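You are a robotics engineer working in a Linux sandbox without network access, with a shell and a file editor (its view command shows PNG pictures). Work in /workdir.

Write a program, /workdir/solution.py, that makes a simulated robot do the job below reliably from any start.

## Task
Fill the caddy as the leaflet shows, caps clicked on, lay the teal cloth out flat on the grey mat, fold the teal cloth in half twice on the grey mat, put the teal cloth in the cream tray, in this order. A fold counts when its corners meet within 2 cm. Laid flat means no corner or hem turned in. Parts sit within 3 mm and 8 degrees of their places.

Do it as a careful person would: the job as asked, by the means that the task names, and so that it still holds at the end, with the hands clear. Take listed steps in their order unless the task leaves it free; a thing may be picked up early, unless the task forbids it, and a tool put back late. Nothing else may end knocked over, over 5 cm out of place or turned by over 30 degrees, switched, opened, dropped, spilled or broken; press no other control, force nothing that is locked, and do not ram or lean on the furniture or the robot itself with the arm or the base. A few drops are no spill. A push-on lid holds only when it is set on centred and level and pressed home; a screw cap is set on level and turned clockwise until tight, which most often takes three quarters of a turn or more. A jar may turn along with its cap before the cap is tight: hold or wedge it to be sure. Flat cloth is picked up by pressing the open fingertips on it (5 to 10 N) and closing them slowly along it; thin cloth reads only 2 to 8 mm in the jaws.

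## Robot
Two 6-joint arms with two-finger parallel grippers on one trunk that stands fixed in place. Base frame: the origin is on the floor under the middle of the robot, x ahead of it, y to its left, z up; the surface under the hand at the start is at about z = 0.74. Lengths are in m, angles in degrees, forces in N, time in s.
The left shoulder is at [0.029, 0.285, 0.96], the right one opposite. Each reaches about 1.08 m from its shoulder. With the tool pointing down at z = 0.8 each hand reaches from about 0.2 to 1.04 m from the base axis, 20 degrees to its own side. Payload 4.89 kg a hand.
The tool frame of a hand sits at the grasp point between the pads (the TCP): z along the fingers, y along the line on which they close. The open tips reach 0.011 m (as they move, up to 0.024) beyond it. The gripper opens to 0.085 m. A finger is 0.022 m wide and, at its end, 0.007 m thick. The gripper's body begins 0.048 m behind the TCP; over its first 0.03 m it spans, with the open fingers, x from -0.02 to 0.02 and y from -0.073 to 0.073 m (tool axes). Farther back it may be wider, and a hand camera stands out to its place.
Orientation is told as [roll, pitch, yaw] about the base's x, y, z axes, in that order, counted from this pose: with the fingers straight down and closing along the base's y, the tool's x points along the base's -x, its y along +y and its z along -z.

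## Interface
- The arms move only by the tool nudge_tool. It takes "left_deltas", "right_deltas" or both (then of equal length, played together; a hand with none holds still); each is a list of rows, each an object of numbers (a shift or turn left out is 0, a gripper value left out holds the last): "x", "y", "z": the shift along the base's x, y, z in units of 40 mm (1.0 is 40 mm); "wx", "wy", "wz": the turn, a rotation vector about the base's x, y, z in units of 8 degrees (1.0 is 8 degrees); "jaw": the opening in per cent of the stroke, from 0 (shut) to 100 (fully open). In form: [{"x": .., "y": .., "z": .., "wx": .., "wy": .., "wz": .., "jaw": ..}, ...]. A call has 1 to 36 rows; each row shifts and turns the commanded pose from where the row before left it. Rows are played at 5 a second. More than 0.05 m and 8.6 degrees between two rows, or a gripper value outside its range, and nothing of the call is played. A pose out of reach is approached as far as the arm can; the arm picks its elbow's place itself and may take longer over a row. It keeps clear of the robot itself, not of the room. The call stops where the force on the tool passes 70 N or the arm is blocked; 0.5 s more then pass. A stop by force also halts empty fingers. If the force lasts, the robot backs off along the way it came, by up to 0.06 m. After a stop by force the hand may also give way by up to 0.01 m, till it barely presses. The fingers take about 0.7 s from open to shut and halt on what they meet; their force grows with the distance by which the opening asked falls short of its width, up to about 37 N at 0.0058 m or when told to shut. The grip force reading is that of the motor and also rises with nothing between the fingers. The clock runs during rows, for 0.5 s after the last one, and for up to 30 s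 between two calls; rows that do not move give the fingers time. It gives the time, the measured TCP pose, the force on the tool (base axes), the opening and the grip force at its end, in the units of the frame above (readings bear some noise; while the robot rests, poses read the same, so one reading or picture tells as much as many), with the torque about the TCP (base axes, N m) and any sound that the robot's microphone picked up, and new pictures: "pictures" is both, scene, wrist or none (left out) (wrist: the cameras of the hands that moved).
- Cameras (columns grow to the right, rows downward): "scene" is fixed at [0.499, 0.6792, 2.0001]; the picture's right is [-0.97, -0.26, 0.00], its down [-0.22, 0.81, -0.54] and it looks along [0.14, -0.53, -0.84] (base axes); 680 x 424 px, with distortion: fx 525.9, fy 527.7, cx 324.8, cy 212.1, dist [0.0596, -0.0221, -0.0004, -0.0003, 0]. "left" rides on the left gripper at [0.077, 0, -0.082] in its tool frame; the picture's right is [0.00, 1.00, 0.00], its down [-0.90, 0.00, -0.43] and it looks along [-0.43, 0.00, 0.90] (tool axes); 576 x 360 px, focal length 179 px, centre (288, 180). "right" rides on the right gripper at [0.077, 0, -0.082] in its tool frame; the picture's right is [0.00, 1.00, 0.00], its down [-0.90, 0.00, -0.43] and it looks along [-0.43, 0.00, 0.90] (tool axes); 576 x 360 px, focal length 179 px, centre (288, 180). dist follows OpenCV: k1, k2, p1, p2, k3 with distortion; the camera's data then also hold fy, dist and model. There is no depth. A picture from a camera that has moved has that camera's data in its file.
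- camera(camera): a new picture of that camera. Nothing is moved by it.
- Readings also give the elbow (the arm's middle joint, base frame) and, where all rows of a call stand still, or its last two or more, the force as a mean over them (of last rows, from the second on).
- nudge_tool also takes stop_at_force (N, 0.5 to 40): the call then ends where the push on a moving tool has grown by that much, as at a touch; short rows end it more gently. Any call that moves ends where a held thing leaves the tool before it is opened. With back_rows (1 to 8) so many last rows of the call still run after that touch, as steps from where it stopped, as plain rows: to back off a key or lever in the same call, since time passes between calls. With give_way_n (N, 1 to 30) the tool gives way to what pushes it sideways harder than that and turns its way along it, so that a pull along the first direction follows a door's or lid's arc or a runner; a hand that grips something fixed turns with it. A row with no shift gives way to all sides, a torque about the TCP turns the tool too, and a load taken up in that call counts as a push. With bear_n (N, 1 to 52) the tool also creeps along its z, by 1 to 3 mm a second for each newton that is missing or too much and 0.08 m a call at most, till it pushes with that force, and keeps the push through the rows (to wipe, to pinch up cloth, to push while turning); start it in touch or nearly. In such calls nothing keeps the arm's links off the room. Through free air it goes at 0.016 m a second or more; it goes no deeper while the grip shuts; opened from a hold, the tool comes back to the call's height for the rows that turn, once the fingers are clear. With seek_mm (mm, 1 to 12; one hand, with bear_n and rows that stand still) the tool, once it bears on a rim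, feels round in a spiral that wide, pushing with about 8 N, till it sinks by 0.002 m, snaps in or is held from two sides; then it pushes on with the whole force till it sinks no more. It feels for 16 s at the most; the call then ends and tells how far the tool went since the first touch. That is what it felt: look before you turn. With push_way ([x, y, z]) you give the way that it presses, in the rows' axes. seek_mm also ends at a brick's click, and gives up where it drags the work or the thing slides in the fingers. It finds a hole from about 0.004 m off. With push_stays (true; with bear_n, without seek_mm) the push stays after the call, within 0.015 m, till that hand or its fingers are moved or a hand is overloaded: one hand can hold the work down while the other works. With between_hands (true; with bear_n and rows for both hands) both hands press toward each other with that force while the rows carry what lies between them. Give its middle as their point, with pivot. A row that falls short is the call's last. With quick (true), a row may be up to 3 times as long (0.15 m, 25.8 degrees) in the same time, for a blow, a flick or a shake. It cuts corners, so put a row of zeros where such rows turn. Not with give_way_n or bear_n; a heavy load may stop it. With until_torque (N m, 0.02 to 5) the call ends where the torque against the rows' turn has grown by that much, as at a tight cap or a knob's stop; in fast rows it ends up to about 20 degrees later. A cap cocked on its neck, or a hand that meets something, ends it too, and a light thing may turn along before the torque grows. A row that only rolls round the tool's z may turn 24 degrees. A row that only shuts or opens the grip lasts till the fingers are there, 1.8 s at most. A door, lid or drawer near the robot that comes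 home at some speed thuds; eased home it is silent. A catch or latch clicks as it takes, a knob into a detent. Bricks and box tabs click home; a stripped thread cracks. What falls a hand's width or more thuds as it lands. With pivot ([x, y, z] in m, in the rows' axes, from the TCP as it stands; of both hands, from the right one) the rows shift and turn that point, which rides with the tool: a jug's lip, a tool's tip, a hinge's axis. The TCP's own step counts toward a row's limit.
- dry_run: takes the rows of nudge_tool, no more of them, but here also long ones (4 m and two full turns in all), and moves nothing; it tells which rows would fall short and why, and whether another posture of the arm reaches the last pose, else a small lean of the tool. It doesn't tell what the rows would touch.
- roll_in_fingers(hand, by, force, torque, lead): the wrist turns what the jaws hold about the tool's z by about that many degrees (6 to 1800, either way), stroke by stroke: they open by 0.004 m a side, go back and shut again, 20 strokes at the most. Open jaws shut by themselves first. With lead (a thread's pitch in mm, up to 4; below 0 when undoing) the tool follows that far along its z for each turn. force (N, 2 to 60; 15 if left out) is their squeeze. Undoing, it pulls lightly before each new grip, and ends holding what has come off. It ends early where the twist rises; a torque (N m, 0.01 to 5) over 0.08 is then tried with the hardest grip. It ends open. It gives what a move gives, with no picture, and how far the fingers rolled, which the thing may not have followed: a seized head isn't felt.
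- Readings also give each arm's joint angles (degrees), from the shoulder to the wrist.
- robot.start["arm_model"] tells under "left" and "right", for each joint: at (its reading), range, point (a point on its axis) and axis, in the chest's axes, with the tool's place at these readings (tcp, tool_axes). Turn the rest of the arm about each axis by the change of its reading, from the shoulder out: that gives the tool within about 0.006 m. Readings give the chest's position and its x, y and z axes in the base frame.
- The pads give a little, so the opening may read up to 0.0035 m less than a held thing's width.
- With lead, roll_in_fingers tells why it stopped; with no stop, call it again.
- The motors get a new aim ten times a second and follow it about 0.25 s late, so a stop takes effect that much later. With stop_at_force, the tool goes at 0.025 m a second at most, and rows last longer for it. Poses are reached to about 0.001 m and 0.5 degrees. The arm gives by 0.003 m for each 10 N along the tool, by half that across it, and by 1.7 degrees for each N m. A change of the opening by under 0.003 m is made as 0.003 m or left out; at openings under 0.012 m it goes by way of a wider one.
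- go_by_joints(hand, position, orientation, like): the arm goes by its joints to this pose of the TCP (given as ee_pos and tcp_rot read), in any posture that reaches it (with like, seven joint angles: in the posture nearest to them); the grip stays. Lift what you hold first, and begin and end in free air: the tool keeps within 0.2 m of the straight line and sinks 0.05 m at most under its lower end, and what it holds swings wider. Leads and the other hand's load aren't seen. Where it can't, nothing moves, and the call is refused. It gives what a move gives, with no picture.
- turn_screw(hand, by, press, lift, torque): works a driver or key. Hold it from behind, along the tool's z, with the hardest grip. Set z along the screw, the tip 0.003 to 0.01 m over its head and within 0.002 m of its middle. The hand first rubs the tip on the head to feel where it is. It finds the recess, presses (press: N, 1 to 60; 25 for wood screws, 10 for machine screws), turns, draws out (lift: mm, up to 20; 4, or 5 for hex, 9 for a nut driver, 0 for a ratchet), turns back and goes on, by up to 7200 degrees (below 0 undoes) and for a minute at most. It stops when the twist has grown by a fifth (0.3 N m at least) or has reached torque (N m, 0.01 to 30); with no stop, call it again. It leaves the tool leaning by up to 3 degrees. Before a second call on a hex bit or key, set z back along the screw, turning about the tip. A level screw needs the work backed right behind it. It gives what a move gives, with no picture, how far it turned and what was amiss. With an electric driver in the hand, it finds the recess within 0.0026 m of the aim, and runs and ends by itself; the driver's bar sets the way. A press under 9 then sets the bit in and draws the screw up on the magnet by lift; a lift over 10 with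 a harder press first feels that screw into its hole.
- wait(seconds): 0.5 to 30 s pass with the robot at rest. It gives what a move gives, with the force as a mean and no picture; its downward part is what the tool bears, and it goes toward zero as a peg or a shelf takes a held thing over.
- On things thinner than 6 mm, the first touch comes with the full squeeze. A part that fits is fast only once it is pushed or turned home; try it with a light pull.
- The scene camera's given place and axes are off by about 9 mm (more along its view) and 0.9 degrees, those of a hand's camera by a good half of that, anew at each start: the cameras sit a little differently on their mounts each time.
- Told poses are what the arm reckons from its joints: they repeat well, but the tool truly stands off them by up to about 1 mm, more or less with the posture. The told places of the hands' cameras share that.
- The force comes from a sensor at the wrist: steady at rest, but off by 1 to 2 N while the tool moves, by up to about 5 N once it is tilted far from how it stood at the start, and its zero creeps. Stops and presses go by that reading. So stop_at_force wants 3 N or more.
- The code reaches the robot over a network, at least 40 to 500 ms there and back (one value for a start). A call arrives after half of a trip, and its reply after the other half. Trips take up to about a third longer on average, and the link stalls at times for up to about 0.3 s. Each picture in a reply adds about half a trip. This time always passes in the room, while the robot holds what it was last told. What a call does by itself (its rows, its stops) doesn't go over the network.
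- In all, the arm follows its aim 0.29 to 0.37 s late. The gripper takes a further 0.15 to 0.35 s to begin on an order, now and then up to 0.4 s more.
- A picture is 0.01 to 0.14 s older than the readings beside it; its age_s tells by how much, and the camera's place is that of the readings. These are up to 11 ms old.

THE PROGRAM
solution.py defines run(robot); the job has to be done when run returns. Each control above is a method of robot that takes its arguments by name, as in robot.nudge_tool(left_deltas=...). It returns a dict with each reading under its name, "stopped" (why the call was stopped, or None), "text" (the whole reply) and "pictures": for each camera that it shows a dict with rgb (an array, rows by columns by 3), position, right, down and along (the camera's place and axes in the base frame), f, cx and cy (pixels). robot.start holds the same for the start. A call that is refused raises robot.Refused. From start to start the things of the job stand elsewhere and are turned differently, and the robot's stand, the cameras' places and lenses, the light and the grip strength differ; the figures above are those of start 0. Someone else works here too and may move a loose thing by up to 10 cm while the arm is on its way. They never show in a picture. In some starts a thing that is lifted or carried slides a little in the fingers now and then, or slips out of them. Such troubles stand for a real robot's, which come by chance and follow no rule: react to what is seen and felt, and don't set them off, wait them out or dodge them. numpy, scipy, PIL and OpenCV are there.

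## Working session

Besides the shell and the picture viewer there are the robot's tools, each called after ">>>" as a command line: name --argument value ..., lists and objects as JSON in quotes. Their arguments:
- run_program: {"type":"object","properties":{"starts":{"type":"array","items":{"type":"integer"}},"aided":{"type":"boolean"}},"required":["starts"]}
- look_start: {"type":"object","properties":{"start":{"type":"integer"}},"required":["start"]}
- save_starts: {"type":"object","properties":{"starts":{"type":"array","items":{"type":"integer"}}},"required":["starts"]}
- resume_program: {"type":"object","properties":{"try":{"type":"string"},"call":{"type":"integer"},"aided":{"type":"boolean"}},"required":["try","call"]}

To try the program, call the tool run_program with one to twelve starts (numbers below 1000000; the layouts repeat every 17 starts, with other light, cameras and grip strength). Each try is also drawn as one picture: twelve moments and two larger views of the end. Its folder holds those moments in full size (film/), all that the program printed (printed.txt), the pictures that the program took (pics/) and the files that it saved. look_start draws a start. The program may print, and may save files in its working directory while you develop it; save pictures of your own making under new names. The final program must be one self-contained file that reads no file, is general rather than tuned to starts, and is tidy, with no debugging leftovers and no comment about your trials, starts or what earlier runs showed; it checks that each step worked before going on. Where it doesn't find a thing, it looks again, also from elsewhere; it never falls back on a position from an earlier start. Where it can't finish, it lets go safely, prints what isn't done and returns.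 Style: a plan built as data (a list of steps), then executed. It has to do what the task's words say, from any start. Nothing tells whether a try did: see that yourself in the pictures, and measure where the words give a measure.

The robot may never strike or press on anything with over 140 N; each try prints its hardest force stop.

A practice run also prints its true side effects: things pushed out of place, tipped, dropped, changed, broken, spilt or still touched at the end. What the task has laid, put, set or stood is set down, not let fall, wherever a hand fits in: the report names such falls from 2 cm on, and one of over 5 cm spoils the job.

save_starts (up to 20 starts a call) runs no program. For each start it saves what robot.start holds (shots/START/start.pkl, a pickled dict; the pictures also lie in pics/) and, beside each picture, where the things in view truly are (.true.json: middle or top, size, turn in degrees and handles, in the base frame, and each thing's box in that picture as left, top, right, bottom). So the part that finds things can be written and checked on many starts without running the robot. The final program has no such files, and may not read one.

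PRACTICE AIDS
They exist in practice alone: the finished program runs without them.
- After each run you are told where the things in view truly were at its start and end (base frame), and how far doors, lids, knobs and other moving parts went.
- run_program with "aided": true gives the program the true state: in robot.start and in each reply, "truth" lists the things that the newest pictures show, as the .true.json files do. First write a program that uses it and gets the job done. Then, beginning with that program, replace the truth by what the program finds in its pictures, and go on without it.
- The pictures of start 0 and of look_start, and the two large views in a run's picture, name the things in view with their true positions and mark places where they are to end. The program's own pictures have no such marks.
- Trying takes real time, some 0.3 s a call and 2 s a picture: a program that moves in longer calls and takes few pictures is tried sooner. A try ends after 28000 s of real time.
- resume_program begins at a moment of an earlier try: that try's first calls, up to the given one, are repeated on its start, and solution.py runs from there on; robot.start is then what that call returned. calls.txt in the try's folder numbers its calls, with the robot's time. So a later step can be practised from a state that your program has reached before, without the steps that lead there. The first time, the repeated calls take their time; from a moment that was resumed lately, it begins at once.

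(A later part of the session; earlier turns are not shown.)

View /workdir/v/a.png

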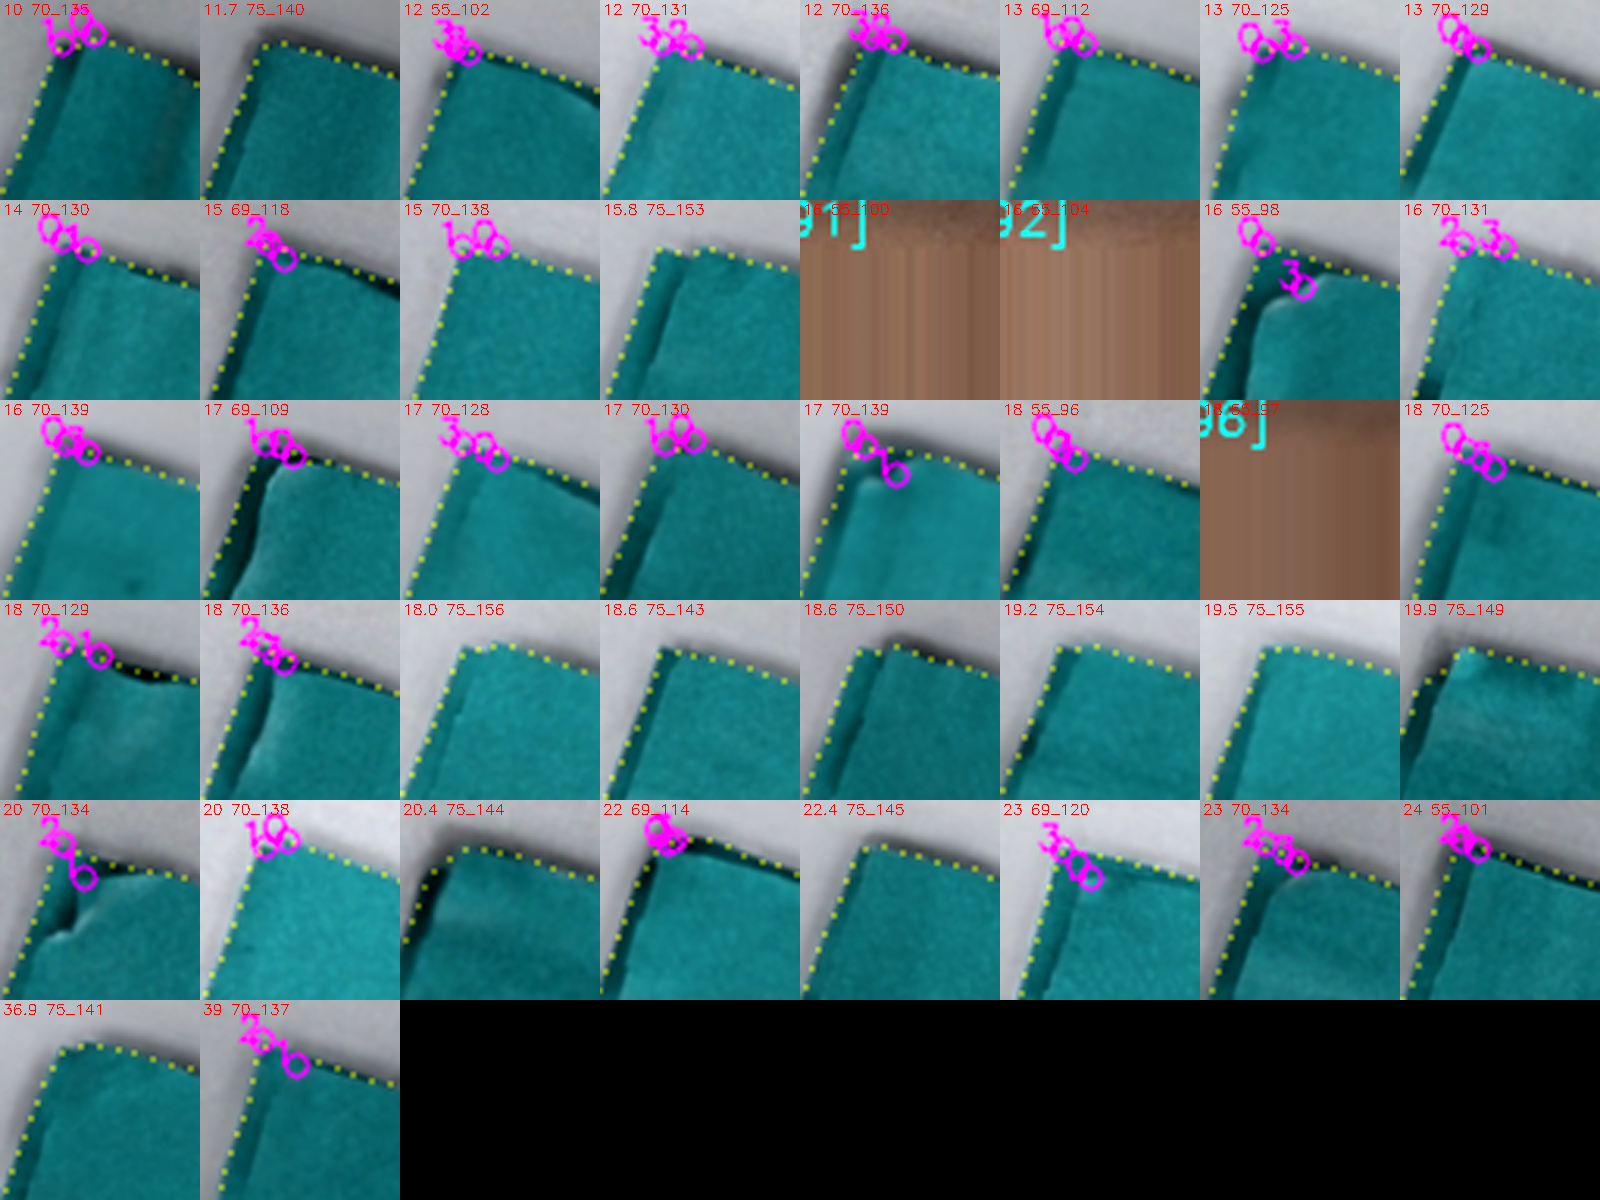

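```bash
cd /workdir; cat > t_tw.py <<'E'
import re,glob,os,numpy as np,itertools
def err(l): return np.array([[float(v) for v in m] for m in re.findall(r'\((-?\d+), (-?\d+), (?:np.float64\()?(-?[\d.]+)',l)])
def sp(c): return round(max(np.linalg.norm(a-b) for a,b in itertools.combinations(c,2)))
for f in sorted(glob.glob('/workdir/runs/0[5-7]*/log.txt')):
    run=f.split('/')[3]
    if run<'055': continue
    last=''; e2=None; g=None; G=None; q=None; it=None
    for l in open(f):
        if not l.startswith('# '): continue
        w=l.split(); k=w[2] if len(w)>2 else ''
        if k=='TRUE': last=w[3]
        elif k=='gaps': g=re.findall(r'\(([^)]*)\)',l.replace('np.float64',''))
        elif k=='quad': q=re.findall(r'\[([^\]]*)\]',l)[0]
        elif k=='GAP':
            if it and run>='075': print(run,g,'G',G,'->',re.findall(r'\[[^\]]*\]',l)[0],'sides',(np.array(q.split(),float)*1000).round().astype(int),it); it=None
            G=re.findall(r'\[[^\]]*\]',l)[0]
        elif k=='intray': it=(np.array(re.findall(r'\[([^\]]*)\]',l)[0].split(),float)*1000).round().astype(int).tolist(), re.sub(r'\s+',' ',l.split('at')[-1].strip())
        elif k=='ERR' and last=='fold2': e2=err(l)
        elif k=='ERR' and last=='tray' and e2 is not None and run<'075':
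            c=err(l); o=np.argsort(e2[:,2],kind='stable')
            print(run,g,sp(e2),'->',sp(c),e2[o].astype(int).tolist(),c[o].astype(int).tolist(),it)
E
python3 t_tw.py | cut -c1-260; for r in 072_start17 073_start0 074_start1; do tail -1 runs/$r/printed.txt; tail -1 runs/$r/calls.txt | cut -c1-100; done; cat t_hem.py | head -30; nproc
```

```text
055_start100 ['0.0048, 6.4'] 34 -> 33 [[4, 6, 3], [-10, 3, 4], [-6, 10, 7], [11, -19, 12]] [[1, 7, 3], [-9, -2, 4], [-10, 6, 7], [18, -11, 12]] ([139, 147, 158, 165], '# 225 intray [0.1386 0.1473 0.1575 0.165 ] 0.0036 [0.0817 0.0833]')
055_start101 ['0.0031, 31.8'] 26 -> 25 [[0, -2, 3], [-7, 5, 3], [-2, -4, 4], [10, 1, 22]] [[0, -1, 3], [-4, 7, 3], [-3, -2, 4], [8, -4, 22]] ([145, 154, 160, 143], '# 241 intray [0.145 0.1539 0.1598 0.1426] 0.0024 [0.0811 0.0797]')
055_start102 ['0.0021, 43.5'] 20 -> 20 [[-6, 1, 3], [5, 1, 3], [-5, -8, 3], [6, 6, 12]] [[-5, 3, 3], [5, -1, 3], [-8, -5, 3], [8, 3, 12]] ([154, 164, 155, 148], '# 431 intray [0.1538 0.164 0.155 0.1477] 0.0027 [0.0843 0.0904]')
055_start104 ['0.0039, 24.9'] 16 -> 16 [[6, -2, 3], [-3, 1, 4], [3, 3, 11], [-7, -2, 12]] [[6, 2, 3], [-3, 0, 4], [1, 4, 11], [-4, -6, 12]] ([145, 150, 159, 153], '# 221 intray [0.1449 0.1495 0.1588 0.1531] 0.0016 [0.0825 0.0842]')
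055_start96 ['0.0041, 4.6'] 34 -> 34 [[-8, 1, 3], [2, -6, 3], [-6, -12, 4], [11, 17, 8]] [[-6, 5, 3], [-1, -6, 3], [-11, -8, 4], [18, 9, 8]] ([148, 160, 162, 148], '# 300 intray [0.1479 0.1595 0.1624 0.148 ] 0.002 [0.0875 0.0816]')
055_start97 ['0.0031, 13.5'] 21 -> 20 [[-3, 4, 5], [-4, 1, 7], [10, -6, 18], [-3, 1, 19]] [[-4, 2, 5], [-4, -1, 7], [11, 0, 18], [-3, -1, 19]] ([149, 143, 155, 154], '# 287 intray [0.1493 0.1434 0.1551 0.1543] 0.0019 [0.0784 0.0801]')
055_start98 ['0.0035, 32.4'] 16 -> 15 [[5, -2, 3], [0, -2, 5], [-3, 0, 12], [-2, 5, 15]] [[4, -4, 3], [-2, -2, 5], [-3, 1, 12], [1, 5, 15]] ([145, 152, 158, 150], '# 333 intray [0.145 0.1516 0.1575 0.1501] 0.0019 [0.083 0.081]')
069_start109 ['0.0027, 27.8'] 19 -> 20 [[9, -3, 3], [-4, -7, 4], [-8, 4, 7], [3, 5, 8]] [[8, -6, 3], [-6, -5, 4], [-6, 7, 8], [4, 4, 8]] ([149, 154, 152, 158], '[-0.0008 -0.0109] -15')
069_start112 ['0.0071, 4.5'] 11 -> 10 [[5, 3, 21], [-4, -2, 26], [1, 1, 27], [-2, -2, 27]] [[5, 1, 21], [-4, -1, 26], [1, 1, 27], [-2, -1, 27]] ([156, 158, 151, 144], '[-0.009 -0.0091] -20')
069_start114 ['0.004, 25.7'] 25 -> 25 [[7, -1, 3], [-5, 10, 3], [-2, -1, 3], [0, -7, 20]] [[7, -2, 3], [-2, 11, 3], [-3, -1, 3], [-3, -7, 20]] ([152, 151, 155, 155], '[0.0032 0.0026] -9')
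069_start118 ['0.0041, 26.3'] 12 -> 12 [[7, -1, 3], [-3, -2, 3], [-2, 3, 4], [-3, 0, 9]] [[7, -2, 3], [-3, -2, 3], [-1, 3, 4], [-3, 0, 9]] ([148, 151, 150, 153], '[0.0054 0.0063] -4')
070_start125 ['0.0052, 35.7'] 13 -> 10 [[6, 1, 1], [3, 2, 6], [-5, 0, 8], [-4, -4, 8]] [[5, -2, 3], [0, 0, 7], [-2, 3, 9], [-3, 0, 9]] ([153, 145, 148, 153], '[0.0068 0.0022] -7')
070_start125 ['0.0048, 23.8'] 18 -> 15 [[9, 1, 1], [-2, -2, 4], [-4, 0, 13], [-2, 2, 13]] [[7, -4, 3], [-2, -2, 6], [-3, 5, 9], [-2, 2, 10]] ([153, 149, 152, 151], '[0.0097 0.0049] -5')
070_start128 ['0.0044, 35.3'] 17 -> 16 [[8, 2, 1], [-3, -1, 1], [-5, 2, 2], [-1, -2, 15]] [[7, 0, 3], [-2, 0, 3], [-4, 3, 4], [-1, -2, 17]] ([162, 141, 145, 162], '[0.0131 0.0125] -5')
070_start129 ['0.0053, 4.3'] 18 -> 19 [[3, -3, 1], [-6, 3, 2], [7, -6, 10], [-5, 6, 11]] [[2, -4, 4], [-7, 4, 6], [7, -7, 12], [-1, 7, 8]] ([151, 156, 157, 146], '[0.0033 0.0068] -9')
070_start129 ['0.0039, 40.5'] 13 -> 14 [[6, 2, 1], [-2, 4, 1], [-1, -3, 2], [-3, -2, 9]] [[6, -1, 3], [0, 4, 3], [-2, -3, 4], [-5, 0, 11]] ([154, 156, 152, 148], '[0.0029 0.0036] -8')
070_start130 ['0.0028, 35.8'] 14 -> 17 [[-3, 5, 1], [7, -5, 1], [-5, 1, 2], [0, -2, 8]] [[-4, 5, 3], [5, -9, 3], [-5, 3, 5], [4, 1, 9]] ([157, 154, 154, 152], '[ 0.0005 -0.0007] -14')
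070_start131 ['0.0044, 37.5'] 12 -> 14 [[5, -2, 1], [0, -1, 3], [-4, 5, 6], [-1, -2, 10]] [[3, -5, 3], [1, -2, 5], [-3, 7, 7], [-1, 0, 12]] ([150, 154, 158, 152], '[0.0069 0.0051] -5')
070_start131 ['0.0044, 37.9'] 16 -> 17 [[7, 2, 1], [0, 6, 6], [-4, -2, 9], [-2, -6, 12]] [[9, 1, 3], [0, 5, 8], [-4, -1, 10], [-4, -5, 13]] ([154, 153, 153, 146], '[0.0116 0.0093] -4')
070_start134 ['0.0024, 29.5'] 23 -> 20 [[12, 7, 1], [-5, -3, 5], [-3, 2, 6], [-4, -7, 11]] [[10, 2, 3], [-8, -5, 6], [-6, 1, 7], [4, 2, 13]] ([168, 153, 146, 145], '[ 0.0024 -0.0043] -4')
070_start134 ['0.0032, 29.9'] 20 -> 17 [[-2, -1, 1], [12, -3, 7], [-7, 1, 12], [-2, 3, 13]] [[-5, -3, 3], [8, -6, 5], [-4, 3, 12], [1, 6, 12]] ([154, 154, 152, 148], '[0.0053 0.0044] -6')
070_start135 ['0.0032, 22.8'] 10 -> 12 [[6, 2, 1], [-3, -2, 1], [-2, 0, 4], [-1, -1, 7]] [[8, 1, 3], [-3, -2, 3], [-4, 0, 6], [-1, 0, 9]] ([155, 144, 155, 150], '[0.0119 0.0116] 0')
070_start136 ['0.0048, 35.1'] 18 -> 21 [[5, -8, 1], [1, 4, 3], [-3, -4, 5], [-4, 7, 5]] [[7, -11, 3], [-1, 3, 4], [-3, -1, 7], [-2, 8, 7]] ([152, 158, 154, 145], '[0.0067 0.0068] -5')
070_start137 ['0.0065, 8.8'] 39 -> 38 [[-5, -4, 1], [20, -14, 2], [-10, 11, 4], [-5, 8, 6]] [[-7, 1, 9], [7, -20, 4], [-1, 9, 26], [1, 10, 27]] ([154, 161, 156, 147], '[-0.012 -0.0056] -18')
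070_start138 ['0.0026, 24.9'] 20 -> 18 [[9, 5, 1], [-3, 0, 1], [-8, -4, 5], [1, -1, 7]] [[8, 2, 3], [-7, 0, 3], [-9, -4, 7], [7, 2, 9]] ([165, 154, 155, 150], '[ 0.0048 -0.0033] -3')
070_start138 ['0.0067, 3.8'] 15 -> 8 [[8, 1, 1], [-1, 3, 2], [-6, 0, 5], [-2, -5, 6]] [[3, -2, 3], [0, 3, 5], [-3, 2, 6], [-1, -3, 8]] ([153, 150, 153, 158], '[-0.0041 -0.0056] -14')
070_start139 ['0.0043, 27.8'] 16 -> 18 [[5, -6, 1], [-1, 5, 2], [1, -2, 9], [-5, 2, 11]] [[1, -10, 3], [0, 4, 3], [1, 2, 12], [-2, 5, 12]] ([153, 155, 156, 152], '[-0.0047 -0.0017] -20')
070_start139 ['0.0043, 28.5'] 17 -> 18 [[-1, -5, 1], [5, -5, 1], [-4, 10, 1], [0, 0, 7]] [[-4, -2, 3], [4, -6, 3], [0, 8, 14], [-1, 1, 9]] ([153, 164, 154, 153], '[-0.0068 -0.002 ] -16')
075_start140 ['0.0049, 42.8'] G [ 0 11] -> [ 2 21] sides [156 152 151 139] ([150, 149, 148, 157], '[0.0032 0.0008] -12')
075_start140 ['0.0052, 4.4'] G [ 2 10] -> [ 1 10] sides [159 148 153 143] ([151, 148, 150, 145], '[0.0072 0.0086] -3')
075_start141 ['0.002, 42.0'] G [10  3] -> [14  0] sides [164 146 150 146] ([166, 152, 150, 142], '[-0.006 -0.0107] -13')
075_start143 ['0.0048, 35.7'] G [6 4] -> [2 7] sides [160 152 150 149] ([150, 155, 153, 148], '[0.0011 0.0027] -8')
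075_start144 ['0.0024, 19.7'] G [14  0] -> [27 17] sides [167 146 157 144] ([174, 159, 158, 149], '[ 0.0037 -0.0134] -9')
075_start144 ['0.0043, 19.9'] G [ 4 10] -> [2 9] sides [154 145 156 146] ([150, 148, 154, 147], '[-0.0025 0.0003] -10')
075_start145 ['0.0024, 36.8'] G [0 5] -> [10  0] sides [158 146 151 144] ([167, 146, 148, 159], '[0.0147 0.0013] -2')
075_start149 ['0.0041, 39.8'] G [7 6] -> [8 4] sides [150 148 158 148] ([147, 149, 158, 153], '[0.0064 0.0067] -10')
075_start150 ['0.0024, 33.8'] G [5 0] -> [13  0] sides [156 151 159 143] ([161, 152, 156, 148], '[ 0.0041 -0.0098] -6')
075_start153 ['0.0033, 44.3'] G [5 2] -> [2 4] sides [161 153 146 150] ([154, 148, 149, 149], '[0.0134 0.0091] -1')
075_start154 ['0.0036, 36.5'] G [6 5] -> [6 1] sides [155 148 152 144] ([156, 146, 149, 152], '[-0.0065 -0.0031] -18')
075_start155 ['0.0059, 8.3'] G [7 7] -> [3 5] sides [159 148 154 144] ([151, 154, 154, 147], '[-0.0033 0.0034] -6')
075_start156 ['0.0023, 22.4'] G [7 8] -> [16  0] sides [160 146 154 140] ([167, 153, 153, 154], '[-0.0055 -0.0119] -14')
real 388
130 208.4 s camera
17:57:19 17:57:35
4 10.2 s wait
17:58:28 17:58:41
4 10.8 s wait
import re,glob,numpy as np
rows=[]
for f in sorted(glob.glob('/workdir/runs/0[5-7]*/log.txt')):
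    L=open(f).read().split('\n')
    for i,l in enumerate(L):
        if re.match(r'# \d+ hem ',l):
            prev=[x for x in L[max(0,i-6):i] if re.match(r'# \d+ curl',x)]
            m=re.findall(r'([LR]) \[([^\]]*)\] \[([^\]]*)\]',L[i+1])
            if len(m)<2: continue
            a,b=[np.array(eval(x[1])) for x in m]
            ask=np.degrees(np.arctan2(*(a-b)[1::-1]))-90
            lost='LOST' in L[i+2]
            # outcome: next laid line and curls
            out=[]; t0=float(L[i+1].split()[1])
            for x in L[i+2:]:
                if re.match(r'# \d+ (hem |DONE|TAUTEN)',x) or 'TRUE heap' in x: break
                if re.match(r'# \d+ LOST',x): out.append(' '.join(x.split()[2:7]))
                if re.match(r'# \d+ TRUE laid',x): out.append(x.split()[5])
                if re.match(r'# \d+ curl',x): out.append(x.split()[3][0]+x.split()[4]+'/'+x.split()[5])
                if re.match(r'\d+ [\d.]+ nudge',x): t1=float(x.split()[1])
            rows.append((round((ask+180)%360-180),f.split('/')[3],a[:2].round(2),b[:2].round(2),[x.split()[3][0]+x.split()[4] for x in prev],out,round(t1-t0)))
for r in sorted(rows,key=lambda r:r[0]): print(*r)
2
```

```bash
cd /workdir; cat > t_sp.py <<'E'
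import re,glob,os,numpy as np,cv2
rows=[]
for f in sorted(glob.glob('/workdir/runs/0[6-7]*/log.txt')):
    run=f.split('/')[3]; d=os.path.dirname(f)
    if run<'069': continue
    g=None; q=None
    for l in open(f):
        if not l.startswith('# '): continue
        w=l.split(); k=w[2] if len(w)>2 else ''
        if k=='quad': q=(int(w[1]),l)
        elif k=='gaps': g=(re.findall(r'\(([^)]*)\)',l.replace('np.float64',''))[0],q)
        elif k=='DONE' and w[3]=='put_in_tray' or k=='intray' and g:
            if g: rows.append((g[0],run,g[1])); g=None
rows.sort(); ims=[]
for g,run,(n,l) in rows:
    p=f'/workdir/runs/{run}/{n:04d}_fold2.png'
    if not os.path.exists(p): continue
    a=re.findall(r'\[([^\]]*)\]',l); s=np.array(a[0].split(),float)*1000; la=np.array(a[1].split(),float)*1000
    im=cv2.imread(p); b,gg,r=[im[...,i].astype(int) for i in range(3)]
    m=((gg-r>25)&(b-r>20)).astype(np.uint8); m=cv2.morphologyEx(m,cv2.MORPH_CLOSE,np.ones((5,5))); m=cv2.morphologyEx(m,cv2.MORPH_OPEN,np.ones((7,7)))
    m[380:]=0
    x=int(200-0.65*74/0.6); L=m[:,x-3:x+3].sum(0).mean()*0.6
    print(g,run,s.round(),la.round(),round(L,1))
    t=cv2.resize(im[30:230,40:240],(200,200)); t=np.clip((t.astype(float)-30)*1.6,0,255).astype(np.uint8)
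    cv2.putText(t,f'{g} {run[9:]}',(2,14),0,.5,(0,0,255),1); ims.append(t)
while len(ims)%8: ims.append(np.zeros((200,200,3),np.uint8))
cv2.imwrite('v/a.png',np.vstack([np.hstack(ims[i:i+8]) for i in range(0,len(ims),8)]))
E
python3 t_sp.py; for d in runs/075_*; do echo $d $(tail -1 $d/printed.txt) $(tail -1 $d/calls.txt | cut -c1-30) $(grep -m1 'DONE check_caddy' $d/log.txt); done
```

```text
0.002, 42.0 075_start141 [164. 146. 150. 146.] [11.  5.  2.  4.] 163.5
0.0023, 22.4 075_start156 [160. 146. 154. 140.] [12.  4.  5.  3.] 162.0
0.0024, 19.7 075_start144 [167. 146. 157. 144.] [14.  9.  6.  8.] 164.9
0.0024, 29.5 070_start134 [161. 149. 149. 145.] [10.  5.  5.  2.] 159.6
0.0024, 33.8 075_start150 [156. 151. 159. 143.] [ 7.  6.  5. 13.] 158.4
0.0024, 36.8 075_start145 [158. 146. 151. 144.] [10.  8.  4. 11.] 157.2
0.0026, 24.9 070_start138 [166. 151. 152. 140.] [ 8.  7. 12. 12.] 165.0
0.0027, 27.8 069_start109 [156. 154. 163. 141.] [8. 3. 9. 6.] 159.6
0.0028, 35.8 070_start130 [160. 150. 154. 143.] [8. 4. 4. 3.] 160.7
0.0032, 22.8 070_start135 [157. 147. 158. 147.] [ 7.  4.  6. 10.] 159.0
0.0032, 29.9 070_start134 [162. 152. 153. 148.] [8. 7. 7. 7.] 160.2
0.0033, 44.3 075_start153 [161. 153. 146. 150.] [ 7.  6.  4. 10.] 160.2
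0.0036, 36.5 075_start154 [155. 148. 152. 144.] [ 4.  5.  4. 10.] 154.8
0.0039, 40.5 070_start129 [160. 153. 151. 148.] [ 7.  6.  8. 10.] 157.7
0.004, 25.7 069_start114 [156. 137. 155. 136.] [6. 2. 3. 1.] 157.8
0.0041, 26.3 069_start118 [157. 151. 152. 148.] [ 7.  5.  6. 11.] 158.4
0.0041, 39.8 075_start149 [150. 148. 158. 148.] [ 6.  3.  5. 13.] 153.3
0.0043, 19.9 075_start144 [154. 145. 156. 146.] [7. 5. 3. 3.] 157.2
0.0043, 27.8 070_start139 [158. 149. 155. 143.] [9. 6. 7. 1.] 160.2
0.0043, 28.5 070_start139 [158. 162. 152. 150.] [ 9.  2. 16.  8.] 157.2
0.0044, 35.3 070_start128 [155. 150. 152. 144.] [ 6.  3.  4. 10.] 157.7
0.0044, 37.5 070_start131 [154. 145. 160. 145.] [ 7.  2.  4. 10.] 158.4
0.0044, 37.9 070_start131 [159. 154. 154. 135.] [8. 9. 6. 4.] 157.2
0.0048, 23.8 070_start125 [158. 152. 153. 142.] [ 7.  7.  7. 13.] 157.2
0.0048, 35.1 070_start136 [159. 148. 156. 138.] [ 7.  4. 10.  5.] 158.4
0.0048, 35.7 075_start143 [160. 152. 150. 149.] [6. 4. 6. 8.] 159.0
0.0049, 42.8 075_start140 [156. 152. 151. 139.] [6. 4. 6. 8.] 156.1
0.0052, 35.7 070_start125 [157. 150. 151. 144.] [8. 6. 4. 8.] 157.3
0.0052, 4.4 075_start140 [159. 148. 153. 143.] [5. 6. 2. 4.] 159.6
0.0053, 4.3 070_start129 [158. 153. 154. 142.] [4. 9. 8. 7.] 158.4
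0.0059, 8.3 075_start155 [159. 148. 154. 144.] [6. 4. 7. 6.] 158.6
0.0065, 8.8 070_start137 [155. 157. 157. 148.] [ 4.  3. 12.  8.] 157.8
0.0067, 3.8 070_start138 [156. 151. 154. 143.] [ 7.  3.  4. 11.] 159.0
0.0071, 4.5 069_start112 [158. 156. 148. 140.] [9. 5. 5. 9.] 156.6
runs/075_start140 real 3429 664 1250.8 s nudge_tool # 267 DONE check_caddy 449.3
runs/075_start141 real 6200 941 1767.3 s nudge_tool # 237 DONE check_caddy 380.4
runs/075_start143 real 2303 510 837.7 s nudge_tool # 237 DONE check_caddy 344.1
runs/075_start144 real 5259 867 1669.2 s nudge_tool # 237 DONE check_caddy 392.7
runs/075_start145 real 3041 526 1021.7 s nudge_tool # 234 DONE check_caddy 407.3
runs/075_start149 real 5228 904 1578.6 s nudge_tool # 247 DONE check_caddy 374.0
runs/075_start150 real 3390 654 1186.2 s nudge_tool # 248 DONE check_caddy 392.3
runs/075_start152 real 7524 1166 2029.5 s nudge_tool # 238 DONE check_caddy 343.2
runs/075_start153 real 2691 514 973.6 s nudge_tool # 250 DONE check_caddy 432.2
runs/075_start154 real 5069 776 1567.3 s nudge_tool # 245 DONE check_caddy 444.7
runs/075_start155 real 3802 695 1294.4 s nudge_tool # 236 DONE check_caddy 378.1
runs/075_start156 real 2517 507 900.5 s nudge_tool # 238 DONE check_caddy 392.5
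```

View /workdir/v/a.png

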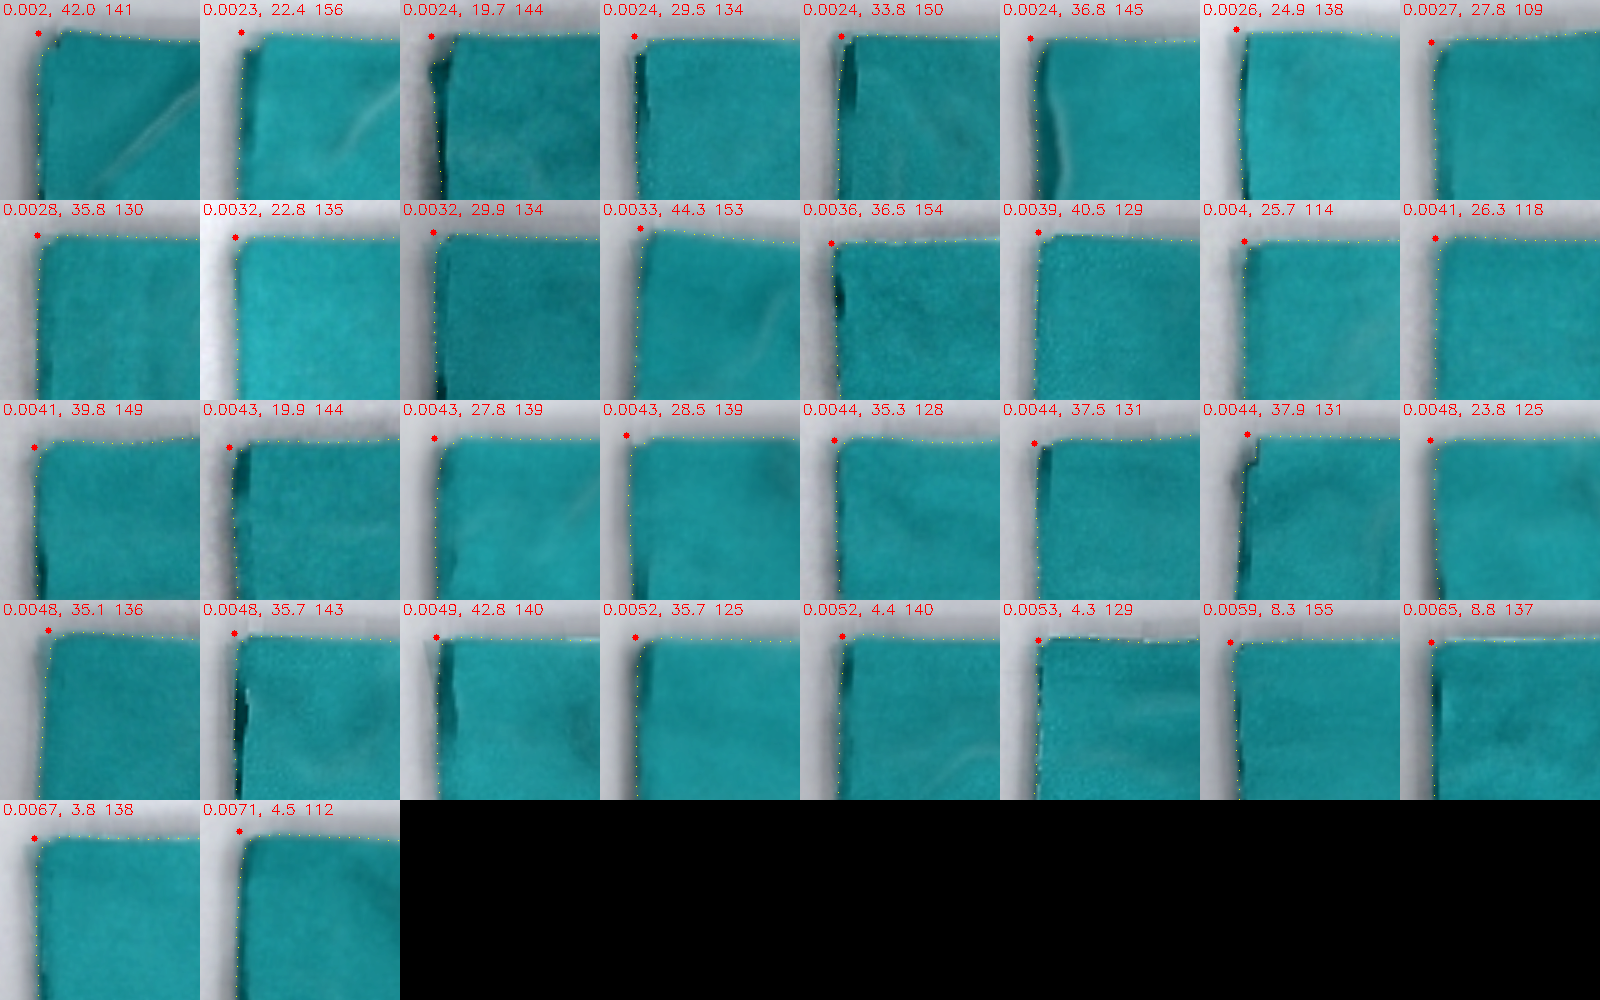

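```bash
cd /workdir; grep -n 'scoop(' dev/x_*.py dev_0*/[a-m]_*.py | grep -v 'def scoop' | cut -c1-220; grep -l 'scoop' runs/*/solution.py | cut -d/ -f2 | cut -c1-3 | uniq | tr '\n' ' '; grep -h VARIANT runs/0[4-6]*/log.txt | cut -d' ' -f3- | sort | uniq -c | sort -rn | head -40; cat dev/x_top.py dev/x_all.py
```

```text
dev_036/k_tray.py:54:    if not scoop(place, {BEARER: (outline.edge(quad.centre, out), out)}, {BEARER: held(quad.yaw + 180)}, TRAVEL):
dev_037/k_tray.py:54:    if not scoop(place, {BEARER: (outline.edge(quad.centre, out), out)}, {BEARER: held(quad.yaw + 180)}, 0.036):
dev_041/k_tray.py:54:    if not scoop(place, {BEARER: (outline.edge(quad.centre, out), out)}, {BEARER: held(quad.yaw + 180)}, 0.036):
dev_042/k_tray.py:54:    if not scoop(place, {BEARER: (outline.edge(quad.centre, out), out)}, {BEARER: held(quad.yaw + 180)}, 0.036):
dev_044/k_tray.py:53:        if scoop(place, {BEARER: (outline.edge(quad.centre, out), out)}, {BEARER: tool(quad.yaw + 180)}, 0.036 + more):
dev_048/k_tray.py:55:        if scoop(place, {BEARER: (outline.edge(quad.centre, out), out)}, {BEARER: tool(quad.yaw)}, 0.036 + more):
dev_049/k_tray.py:55:        if scoop(place, BEARER, outline.edge(quad.centre, out), out, tool(quad.yaw), 0.036 + more):
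dev_050/k_tray.py:55:        if scoop(place, BEARER, outline.edge(quad.centre, out), out, tool(quad.yaw), 0.036 + more):
dev_055/k_tray.py:55:        if scoop(place, BEARER, outline.edge(quad.centre, out), out, tool(quad.yaw), 0.036 + more):
dev_069/k_tray.py:56:        if scoop(place, BEARER, outline.edge(quad.point(0, 0.65), out), out, tool(quad.yaw), 0.024 + more):
dev_070/k_tray.py:54:        if scoop(place, BEARER, edge, out, level, 0.024 + more):
dev_075/k_tray.py:54:        if scoop(place, BEARER, edge, out, level, 0.024 + more):
029 030 031 032 033 034 035 036 037 038 039 040 041 042 043 044 045 046 047 048 049 050 051 052 053 054 055 056 057 058 059 060 061 062 063 064 065 066 069 070 071 072 075       6 VARIANT inside=.004
      5 VARIANT inside=.011
      1 VARIANT s=96,drop=3,tr=28
      1 VARIANT s=96,drop=3,tr=24,v=0.65
      1 VARIANT s=96,drop=3,tr=24,v=0.35
      1 VARIANT s=96,drop=3,tr=22
      1 VARIANT s=91,sc=30,ic=4
      1 VARIANT s=91,sc=0,ic=-9
      1 VARIANT s=91,sc=0,ic=-5,xc=4
      1 VARIANT s=91,sc=0,ic=-5
      1 VARIANT s=100,tilt=2
      1 VARIANT s=100,drop=4.5
      1 VARIANT s=100,drop=3,tr=28,back=4
      1 VARIANT s=100,drop=3,tr=28
      1 VARIANT s=100,drop=3,tr=24,v=0.65
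      1 VARIANT s=100,drop=3,tr=22
      1 VARIANT s=100,drop=3
      1 VARIANT run='044_start48',closed=.002

def true_state(place,thing):
    t=true_thing(thing); return t['tilt'], np.array(t['centre'])
def topple(place,thing,rng):
    rig=place.rig
    hold=pick_up(place,thing,0 if rig.reaches(WORKER,at(place.standing[thing][:2],.9),down()) else 20)
    if hold is None: return
    xy=hold.foot()[:2]; yaw=rig.yaw(WORKER)
    if rng.random()<.5 or thing in CAPS.values():
        g=place.caddy.centre+[-.11,rng.uniform(-.1,.1)]
        if min(dist(g,p[:2]) for p in place.standing.values())>.06 and rig.reaches(WORKER,at(g,.87),down()): xy=g
    if CADDY: xy=place.caddy.centre+[rng.uniform(-.04,0),rng.uniform(-.07,.07)]
    lean=rng.uniform(*((5,30) if CADDY else (35,52)))*heading(rng.uniform(-120,120)); ax=down(yaw,lean)
    z=.74+thing.grip+(rng.uniform(.05,.08) if thing in CAPS.values() else .03)
    if not rig.reaches(WORKER,at(xy,.87),ax): ax=down(yaw,[40,0])
    rig.go(WORKER,Pose(at(rig.position(WORKER),.87)),Pose(at(xy,.87),ax),Pose(at(xy,max(z+.02*CADDY,.815))))
    rig.set_gap(right=.06); place.hold=None
    rig.go(WORKER,Pose(at(xy,.9)))
def run(robot):
    global CADDY
    place=Workplace(robot); rig=place.rig
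    v=variant(); CADDY=v['caddy']
    get_bearings(place); measure_caddy(place)
    rng=np.random.default_rng(v['seed']); t=PARTS[v['part']]
    for k in range(3):
        topple(place,t,rng); rig.look('scene'); note('STATE',t.name,true_state(place,t))
        if true_state(place,t)[0]>20 or CADDY: break
        place.standing[t]=at(true_state(place,t)[1],TABLE_Z)
    place.standing.pop(t,None)
    limit(place,330)
    if t in CAPS.values():
        pick_up(place,t,0)
    else: set_in_socket(place,t)
    rig.look('scene'); note('FINAL',t.name,true_state(place,t))
def run(robot):
    global CLOTHLOG; CLOTHLOG=False
    place=Workplace(robot); rig=place.rig
    get_bearings(place)
    try:
        measure_caddy(place)
        for f,t in [(set_in_socket,t) for t in BOTTLES.values()]+[(put_cap_on,c) for c in CAPS]+[(set_in_socket,t) for t in TOOLS]:
            try: f(place,t)
            except Failed as e: note('FAILED',e); print(e)
        check_caddy(place)
    except Exception: note('CRASH',_tb.format_exc()); print('caddy crash')
    note('DONE caddy',rig.reply['time'])
    limit(place,rig.reply['time']+800)
    for again in range(2):
        try:
            for step in (lay_flat,fold_once,fold_again,put_in_tray):
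                step(place); note('DONE',step.__name__,rig.reply['time'])
            break
        except Lost as e: note('END',repr(e)); print(e); let_cloth_go(place)
        except (TimeUp,Failed) as e: note('END',repr(e)); print(repr(e)); break
```

```bash
cd /workdir; for f in $(grep -l 'VARIANT s=\(96\|100\)' runs/0[56]*/log.txt); do echo "== $f"; grep -E '^# [0-9]+ (VARIANT|LAY|gaps|ERR|intray|scoop)' $f | cut -c1-150 | sed 's/np.float64//g'; done
```

```text
== runs/056_start100/log.txt
# 0 VARIANT s=100,tilt=2
# 4 LAY mat   10   3  1 |  -2  -7  1 |  -5   2  3 |  -3   3  8 s16
# 11 gaps {'left': (0.0035, 25.5)}
# 12 LAY pin    9   3  1 |  -3  -7  1 |  -7   2  3 |   0   2  9 s16
# 14 LAY tow    7   3  1 |  -6  -6  1 |  -8   4  3 |   7  -2  9 s17
# 21 LAY tray   4   6  3 |  -7  -3  4 |  -8   5  6 |  12  -7 12 s24
== runs/057_start100/log.txt
# 0 VARIANT s=100,drop=3
# 4 LAY mat   10   3  1 |  -2  -7  1 |  -5   2  3 |  -3   3  8 s16
# 11 gaps {'left': (0.0033, 25.5)}
# 12 LAY pin    9   4  1 |  -5  -7  1 |  -8   2  3 |   4   1 10 s17
# 14 LAY tow    2   3  1 |  -5  -7  1 |  -6   3  4 |   9   1 10 s18
# 21 LAY tray  -2   5  4 |  -4  -7  3 |  -5   2  7 |  11  -1 11 s18
== runs/058_start100/log.txt
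# 0 VARIANT s=100,drop=4.5
# 4 LAY mat   10   3  1 |  -2  -7  1 |  -5   2  3 |  -3   3  8 s16
# 11 gaps {'left': (0.0059, 17.7)}
# 12 LAY pin    9   3  1 |  -4  -7  1 |  -7   2  3 |   1   2  8 s16
# 14 LAY tow    6   5  1 |  -6  -6  1 |  -9   4  3 |   9  -3  8 s20
# 21 LAY tray   7   5  3 |  -7  -4  3 |  -8   4  5 |   8  -5 11 s19
== runs/059_start100/log.txt
# 0 VARIANT s=100,drop=3,tr=28
# 4 LAY mat   10   3  1 |  -2  -7  1 |  -5   2  3 |  -3   3  8 s16
# 11 gaps {'left': (0.002, 25.2)}
# 12 LAY pin   10   3  1 |  -3  -8  1 |  -7   1  3 |  -1   3 10 s17
# 14 LAY tow    9   3  1 |  -4  -7  1 |  -8   3  3 |   3   2 10 s16
# 21 LAY tray   8   3  3 |  -6  -5  3 |  -8   2  5 |   5   0 11 s17
== runs/060_start100/log.txt
# 0 VARIANT s=100,drop=3,tr=22
# 4 LAY mat   10   3  1 |  -2  -7  1 |  -5   2  3 |  -3   3  8 s16
# 11 gaps {'left': (0.002, 24.7)}
# 12 LAY pin    9   3  1 |  -3  -7  1 |  -7   2  3 |   0   2  9 s16
# 14 LAY tow    8   3  1 |  -4  -6  1 |  -7   2  3 |   3   2  9 s16
# 21 LAY tray   8   3  3 |  -6  -4  3 |  -7   3  5 |   6  -1 11 s16
== runs/061_start100/log.txt
# 0 VARIANT s=100,drop=3,tr=28,back=4
# 4 LAY mat   10   3  1 |  -2  -7  1 |  -5   2  3 |  -3   3  8 s16
# 11 gaps {'left': (0.002, 24.1)}
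# 12 LAY pin   15   2  1 |  -4  -7  1 |  -7   2  2 |  -3   3  9 s22
# 14 LAY tow   12   1  1 |  -6  -6  1 |  -9   4  2 |   4   1  9 s21
# 21 LAY tray  10   3  3 |  -8  -5  3 |  -9   4  5 |   7  -3 11 s19
== runs/062_start96/log.txt
# 0 VARIANT s=96,drop=3,tr=28
# 4 LAY mat   -6   7  1 |   9  -4  1 |  -4  -9  2 |   1   6  7 s18
# 11 gaps {'left': (0.0019, 33.7)}
# 12 LAY pin   -8   5  1 |   4  -8  1 |  -9 -11  2 |  12  14  5 s33
# 14 LAY tow   -9   6  1 |   3  -7  1 |  -8 -12  2 |  14  13  3 s33
# 21 LAY tray -10   5  3 |   2  -8  3 |  -8 -11  3 |  15  13  7 s34
== runs/063_start96/log.txt
# 0 VARIANT s=96,drop=3,tr=22
# 4 LAY mat   -6   7  1 |   9  -4  1 |  -4  -9  2 |   1   6  7 s18
# 11 gaps {'left': (0.0019, 33.5)}
# 12 LAY pin   -7   7  1 |   7  -5  1 |  -6  -9  2 |   6   7  7 s21
# 14 LAY tow   -8   7  1 |   5  -5  1 |  -7 -11  2 |  10   9  6 s26
# 21 LAY tray -10   6  3 |   3  -6  3 |  -8 -10  4 |  15  10  7 s31
== runs/064_start96/log.txt
# 0 VARIANT s=96,drop=3,tr=24,v=0.65
# 4 LAY mat   -6   7  1 |   9  -4  1 |  -4  -9  2 |   1   6  7 s18
# 11 gaps {'left': (0.0055, 21.8)}
# 12 LAY pin   -3   8  1 |   4  -7  1 |  -6  -8  2 |   4   7  7 s19
# 14 LAY tow   -2   9  1 |   2  -8  1 |  -6  -7  2 |   6   6  6 s18
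# 21 LAY tray  -1  10  3 |   3 -10  3 |  -4  -9  4 |   3   9  7 s20
== runs/065_start96/log.txt
# 0 VARIANT s=96,drop=3,tr=24,v=0.35
# 4 LAY mat   -6   7  1 |   9  -4  1 |  -4  -9  2 |   1   6  7 s18
# 11 gaps {'left': (0.0019, 33.5)}
# 12 LAY pin   -4   7  1 |   6  -7  1 |  -5  -8  2 |   4   8  9 s20
# 14 LAY tow   -6   7  1 |   4  -8  1 |  -6  -9  2 |   9   9  6 s24
# 21 LAY tray  -9   6  3 |   3  -8  3 |  -8 -10  3 |  14  12  7 s32
== runs/066_start100/log.txt
# 0 VARIANT s=100,drop=3,tr=24,v=0.65
# 4 LAY mat   10   3  1 |  -2  -7  1 |  -5   2  3 |  -3   3  8 s16
# 11 gaps {'left': (0.0029, 5.8)}
# 12 LAY pin    9   4  1 |  -4  -5  1 |  -7   4  3 |   2  -2  9 s16
# 14 LAY tow    7   5  1 |  -5  -5  1 |  -9   4  3 |   7  -4  8 s18
# 21 LAY tray   9   5  3 |  -7  -3  3 |  -8   4  5 |   7  -6 10 s19
```

```bash
cd /workdir; cat > t_ac.py <<'E'
import re,glob,numpy as np
R=[]
for f in sorted(glob.glob('/workdir/runs/0[5-7]*/log.txt')):
    run=f.split('/')[3]; q=None; seq=[]
    for l in open(f):
        if not l.startswith('# '): continue
        w=l.split(); k=w[2] if len(w)>2 else ''
        if k=='quad': q=l
        elif k=='curl':
            if w[3]=='left': cl=(float(w[4]),int(w[5]))
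            else:
                a=re.findall(r'\[([^\]]*)\]',q); la=np.array(a[1].split(),float)*1000
                R.append((run,*cl,float(w[4]),int(w[5]),la[0],la[3]))
A=np.array([r[1:] for r in R]); print(len(A))
for l,r,k in ((5.7,5.7,99),(4,5.7,99),(3,5.7,99),(2,5.7,99),(3,7,99),(3,5.7,6.5),(5.7,5.7,6.5),(3,99,99),(99,5.7,99)):
    print(l,r,k,np.mean((A[:,0]<l)&(A[:,2]<r)&(A[:,5]<k)).round(2))
T=A[A[:,1]>-100]
print('left',sorted((a,int(b)) for a,b in T[:,:2])); print('right',sorted((a,int(b),round(c)) for a,b,c in T[:,[2,3,5]]))
E
python3 t_ac.py | sed 's/np.float64//g; s/[()]//g'; python3 t_sum2.py 075 | cut -c1-420
```

```text
127
5.7 5.7 99 0.38
4 5.7 99 0.29
3 5.7 99 0.27
2 5.7 99 0.22
3 7 99 0.29
3 5.7 6.5 0.24
5.7 5.7 6.5 0.35
3 99 99 0.42
99 5.7 99 0.67
left [-8.4, 1, -7.5, 1, -5.8, 1, -5.3, 1, -4.8, 1, -4.1, 1, -3.6, 1, -3.5, 1, -3.4, 1, -3.0, 1, -2.8, 2, -2.7, 1, -2.7, 1, -2.4, 1, -2.2, 1, -2.1, 1, -2.1, 1, -2.1, 1, -1.8, 1, -1.0, 1, -0.0, 1, 0.0, 1, 0.0, 1, -0.0, 2, 0.0, 3, 0.4, 3, 1.4, 3, 1.6, 5, 2.2, 1, 2.6, 1, 2.7, 6, 3.5, 3, 3.9, 4, 3.9, 5, 3.9, 6, 3.9, 12, 4.8, 6, 4.8, 7, 4.9, 6, 4.9, 6, 4.9, 6, 5.1, 1, 5.1, 2, 5.4, 11, 5.5, 1, 5.6, 6, 5.8, 1, 5.8, 11, 6.2, 8, 6.2, 14, 6.3, 11, 6.7, 11, 6.8, 11, 7.1, 10, 7.2, 8, 7.2, 11, 7.3, 14, 7.5, 2, 7.6, 10, 8.1, 11, 8.2, 1, 8.4, 14, 8.6, 11, 8.7, 2, 8.7, 13, 9.0, 10, 9.2, 12, 9.6, 12, 10.0, 16, 11.0, 6, 11.0, 13, 11.2, 13, 11.6, 15, 11.9, 15, 12.5, 16, 13.8, 17, 14.8, 18, 15.1, 18, 17.3, 17, 21.4, 15]
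right [-4.2, 1, 2, -3.5, 2, 1, -3.2, 1, 4, -2.9, 1, 6, -2.9, 2, 2, -2.7, 2, 6, -2.6, 1, 7, -2.1, 1, 8, -2.0, 1, 3, -2.0, 1, 6, -1.9, 1, 6, -1.7, 1, 3, -1.7, 2, 1, -1.6, 1, 4, -1.6, 1, 8, -1.6, 2, 3, -1.5, 1, 4, -1.4, 1, 2, -1.2, 1, 5, -1.0, 4, -1, -0.6, 1, 1, -0.5, 1, 5, -0.5, 2, 4, 0.0, 2, -1, 0.0, 2, 3, 0.5, 2, 3, 0.5, 4, 2, 1.2, 1, 6, 1.5, 3, 4, 1.9, 1, 5, 1.9, 6, 4, 2.0, 7, 2, 2.2, 1, 5, 2.3, 4, -1, 2.5, 3, 6, 2.6, 4, 3, 2.7, 1, 4, 2.9, 1, 3, 3.3, 7, -2, 3.4, 1, 9, 3.7, 1, 5, 3.7, 3, 2, 3.7, 5, -1, 3.7, 5, 10, 3.9, 7, 0, 3.9, 8, 0, 3.9, 8, 0, 3.9, 8, 1, 4.3, 6, 1, 5.4, 7, 4, 5.6, 7, 4, 5.8, 1, 6, 5.9, 9, 1, 6.0, 12, 12, 6.1, 5, 1, 6.5, 9, 4, 6.6, 9, 2, 7.0, 8, 10, 7.1, 1, 5, 7.2, 1, 1, 7.2, 3, 8, 7.2, 12, 10, 7.6, 1, -1, 7.6, 9, 3, 7.7, 9, 8, 7.8, 9, 3, 7.9, 1, 5, 7.9, 1, 5, 8.3, 11, 9, 9.1, 1, 9, 9.4, 13, 5, 9.6, 11, 2, 9.9, 13, 6, 10.1, 1, 10, 10.1, 17, 8, 10.9, 12, 5, 11.7, 3, 3, 12.7, 16, 6, 13.5, 1, 2, 15.2, 1, 5]
140 !183 SL [ 0.5894 -0.2954 0.7654]! !234 SN [-0.3777 0.0264 12.9995]! !255 SN [ 0.5654 -0.586 11.799 ]! [caddy #267 449] L H t t L l-2 r-4 T L [flat #382 686] b b G11.0[ 0 11] [again #434 795] @[0.0032 0.0008] -12 G21.4[ 2 21] !464 EN Untidy("the corners of t! L t t L l-0 r-1 [flat #567 1062] b b b G10.1[ 2 10] [again #627 1181] @[0.0072 0.0086] -3 G9.6[ 1 10] [tray #657 1240] [caddy #661 1245]
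141 [caddy #237 380] L H t t t t L h l9 r-2 L h l-3 r9 L l3 r-2 T L [flat #484 871] b b b b !539 UN ! b b !566 UN ! !571 EN Lost("the two layers can! L H t t t t t L h l-3 r11 L l3 r-3 T L [flat #852 1596] b b G10.4[10  3] [again #904 1701] @[-0.006 -0.0107] -13 G14.2[14  0] [tray #934 1756] [caddy #938 1761]
143 [caddy #237 344] L H t L h L h l8 r5 L l4 r1 T L [flat #413 673] b b b G6.9[6 4] [again #473 780] @[0.0011 0.0027] -8 G7.0[2 7] [tray #503 828] [caddy #507 832]
144 !170 SN [-0.2653 -0.0966 12.8 ]! [caddy #237 393] L H t t t t L l5 r-1 T L [flat #391 708] b b G14.5[14  0] [again #443 815] @[ 0.0037 -0.0134] -9 G32.3[27 17] !473 EN Untidy("the corners of t! L t t t t h L h L L h h L L l6 r0 [flat #753 1460] b b b b b G10.1[ 4 10] [again #830 1604] @[-0.0025 0.0003] -10 G9.2[2 9] [tray #860 1658] [caddy #864 1663]
145 [caddy #234 407] L H t t t t L h l3 r6 L l2 r5 T L [flat #437 840] b b G5.0[0 5] [again #489 952] @[0.0147 0.0013] -2 G10.0[10  0] [tray #519 1009] [caddy #523 1015]
149 !216 SN [ 0.3376 -0.1072 16.7005! [caddy #247 374] L H t t t t L h L h l-2 r12 L h l9 r2 L h L h l9 r3 L h h L h L L h L l9 r7 T L h L l8 r6 T L [flat #799 1406] b b b b G8.5[7 6] [again #867 1522] @[0.0064 0.0067] -10 G8.8[8 4] [tray #897 1569] [caddy #901 1573]
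150 [caddy #248 392] L H t t L h l10 r-0 L l0 r-0 T L [flat #406 708] b b !444 UN ! b !463 UN ! !468 EN Lost("the two layers can! L H t L l-3 r4 T L [flat #565 1021] b b G5.0[5 0] [again #617 1124] @[ 0.0041 -0.0098] -6 G13.0[13  0] [tray #647 1175] [caddy #651 1180]
152 !207 SN [ 0.4487 -0.1527 13.3034! [caddy #238 343] L H t t t t L h l13 r2 L h l2 r8 L h l13 r1 L h l11 r-1 L l-7 r-2 T L [flat #569 940] !582 EN Lost('the cloth slipped ! L H t t t t L h l14 r0 L h l14 r0 L h l13 r2 L h l-4 r14 L h L h l-2 r15 L h l13 r-0 L h l14 r-0 h L L h l2 r16 L l6 r4 T L [flat #1146 1988] !1160 EN Lost('the cloth slipped !
153 !238 SN [ 0.4457 -0.0488 13.4061! [caddy #250 432] L H t h L L h l1 r6 L l-3 r-2 T L [flat #425 794] b b G5.0[5 2] [again #477 902] @[0.0134 0.0091] -1 G4.7[2 4] [tray #507 962] [caddy #511 967]
154 !79 SN [-0.3203 0.6455 12.9907]! !212 SN [-0.6225 0.3745 12.6948]! [caddy #245 445] L H t t L l1 r0 [flat #345 663] b b b !402 EN Lost('the second fold is! L H t t t t t L h l11 r1 L l-0 r2 T L [flat #649 1324] b b b b b b G7.5[6 5] [again #735 1491] @[-0.0065 -0.0031] -18 G5.9[6 1] [tray #765 1551] [caddy #773 1561]
155 [caddy #236 378] L H t t t L h l12 r-7 L h l-11 r6 L h L h l10 r-6 L h l-4 r14 L l9 r-8 T L [flat #606 1121] b b G9.9[7 7] [again #658 1225] @[-0.0033 0.0034] -6 G5.4[3 5] [tray #688 1284] [caddy #692 1288]
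156 !207 SN [ 0.2439 0.0944 12.6987]! [caddy #238 392] L H t t t L h l10 r-2 L l-3 r-8 T L [flat #417 728] b b G10.3[7 8] [again #470 834] @[-0.0055 -0.0119] -14 G15.5[16  0] [tray #500 888] [caddy #504 893]
```

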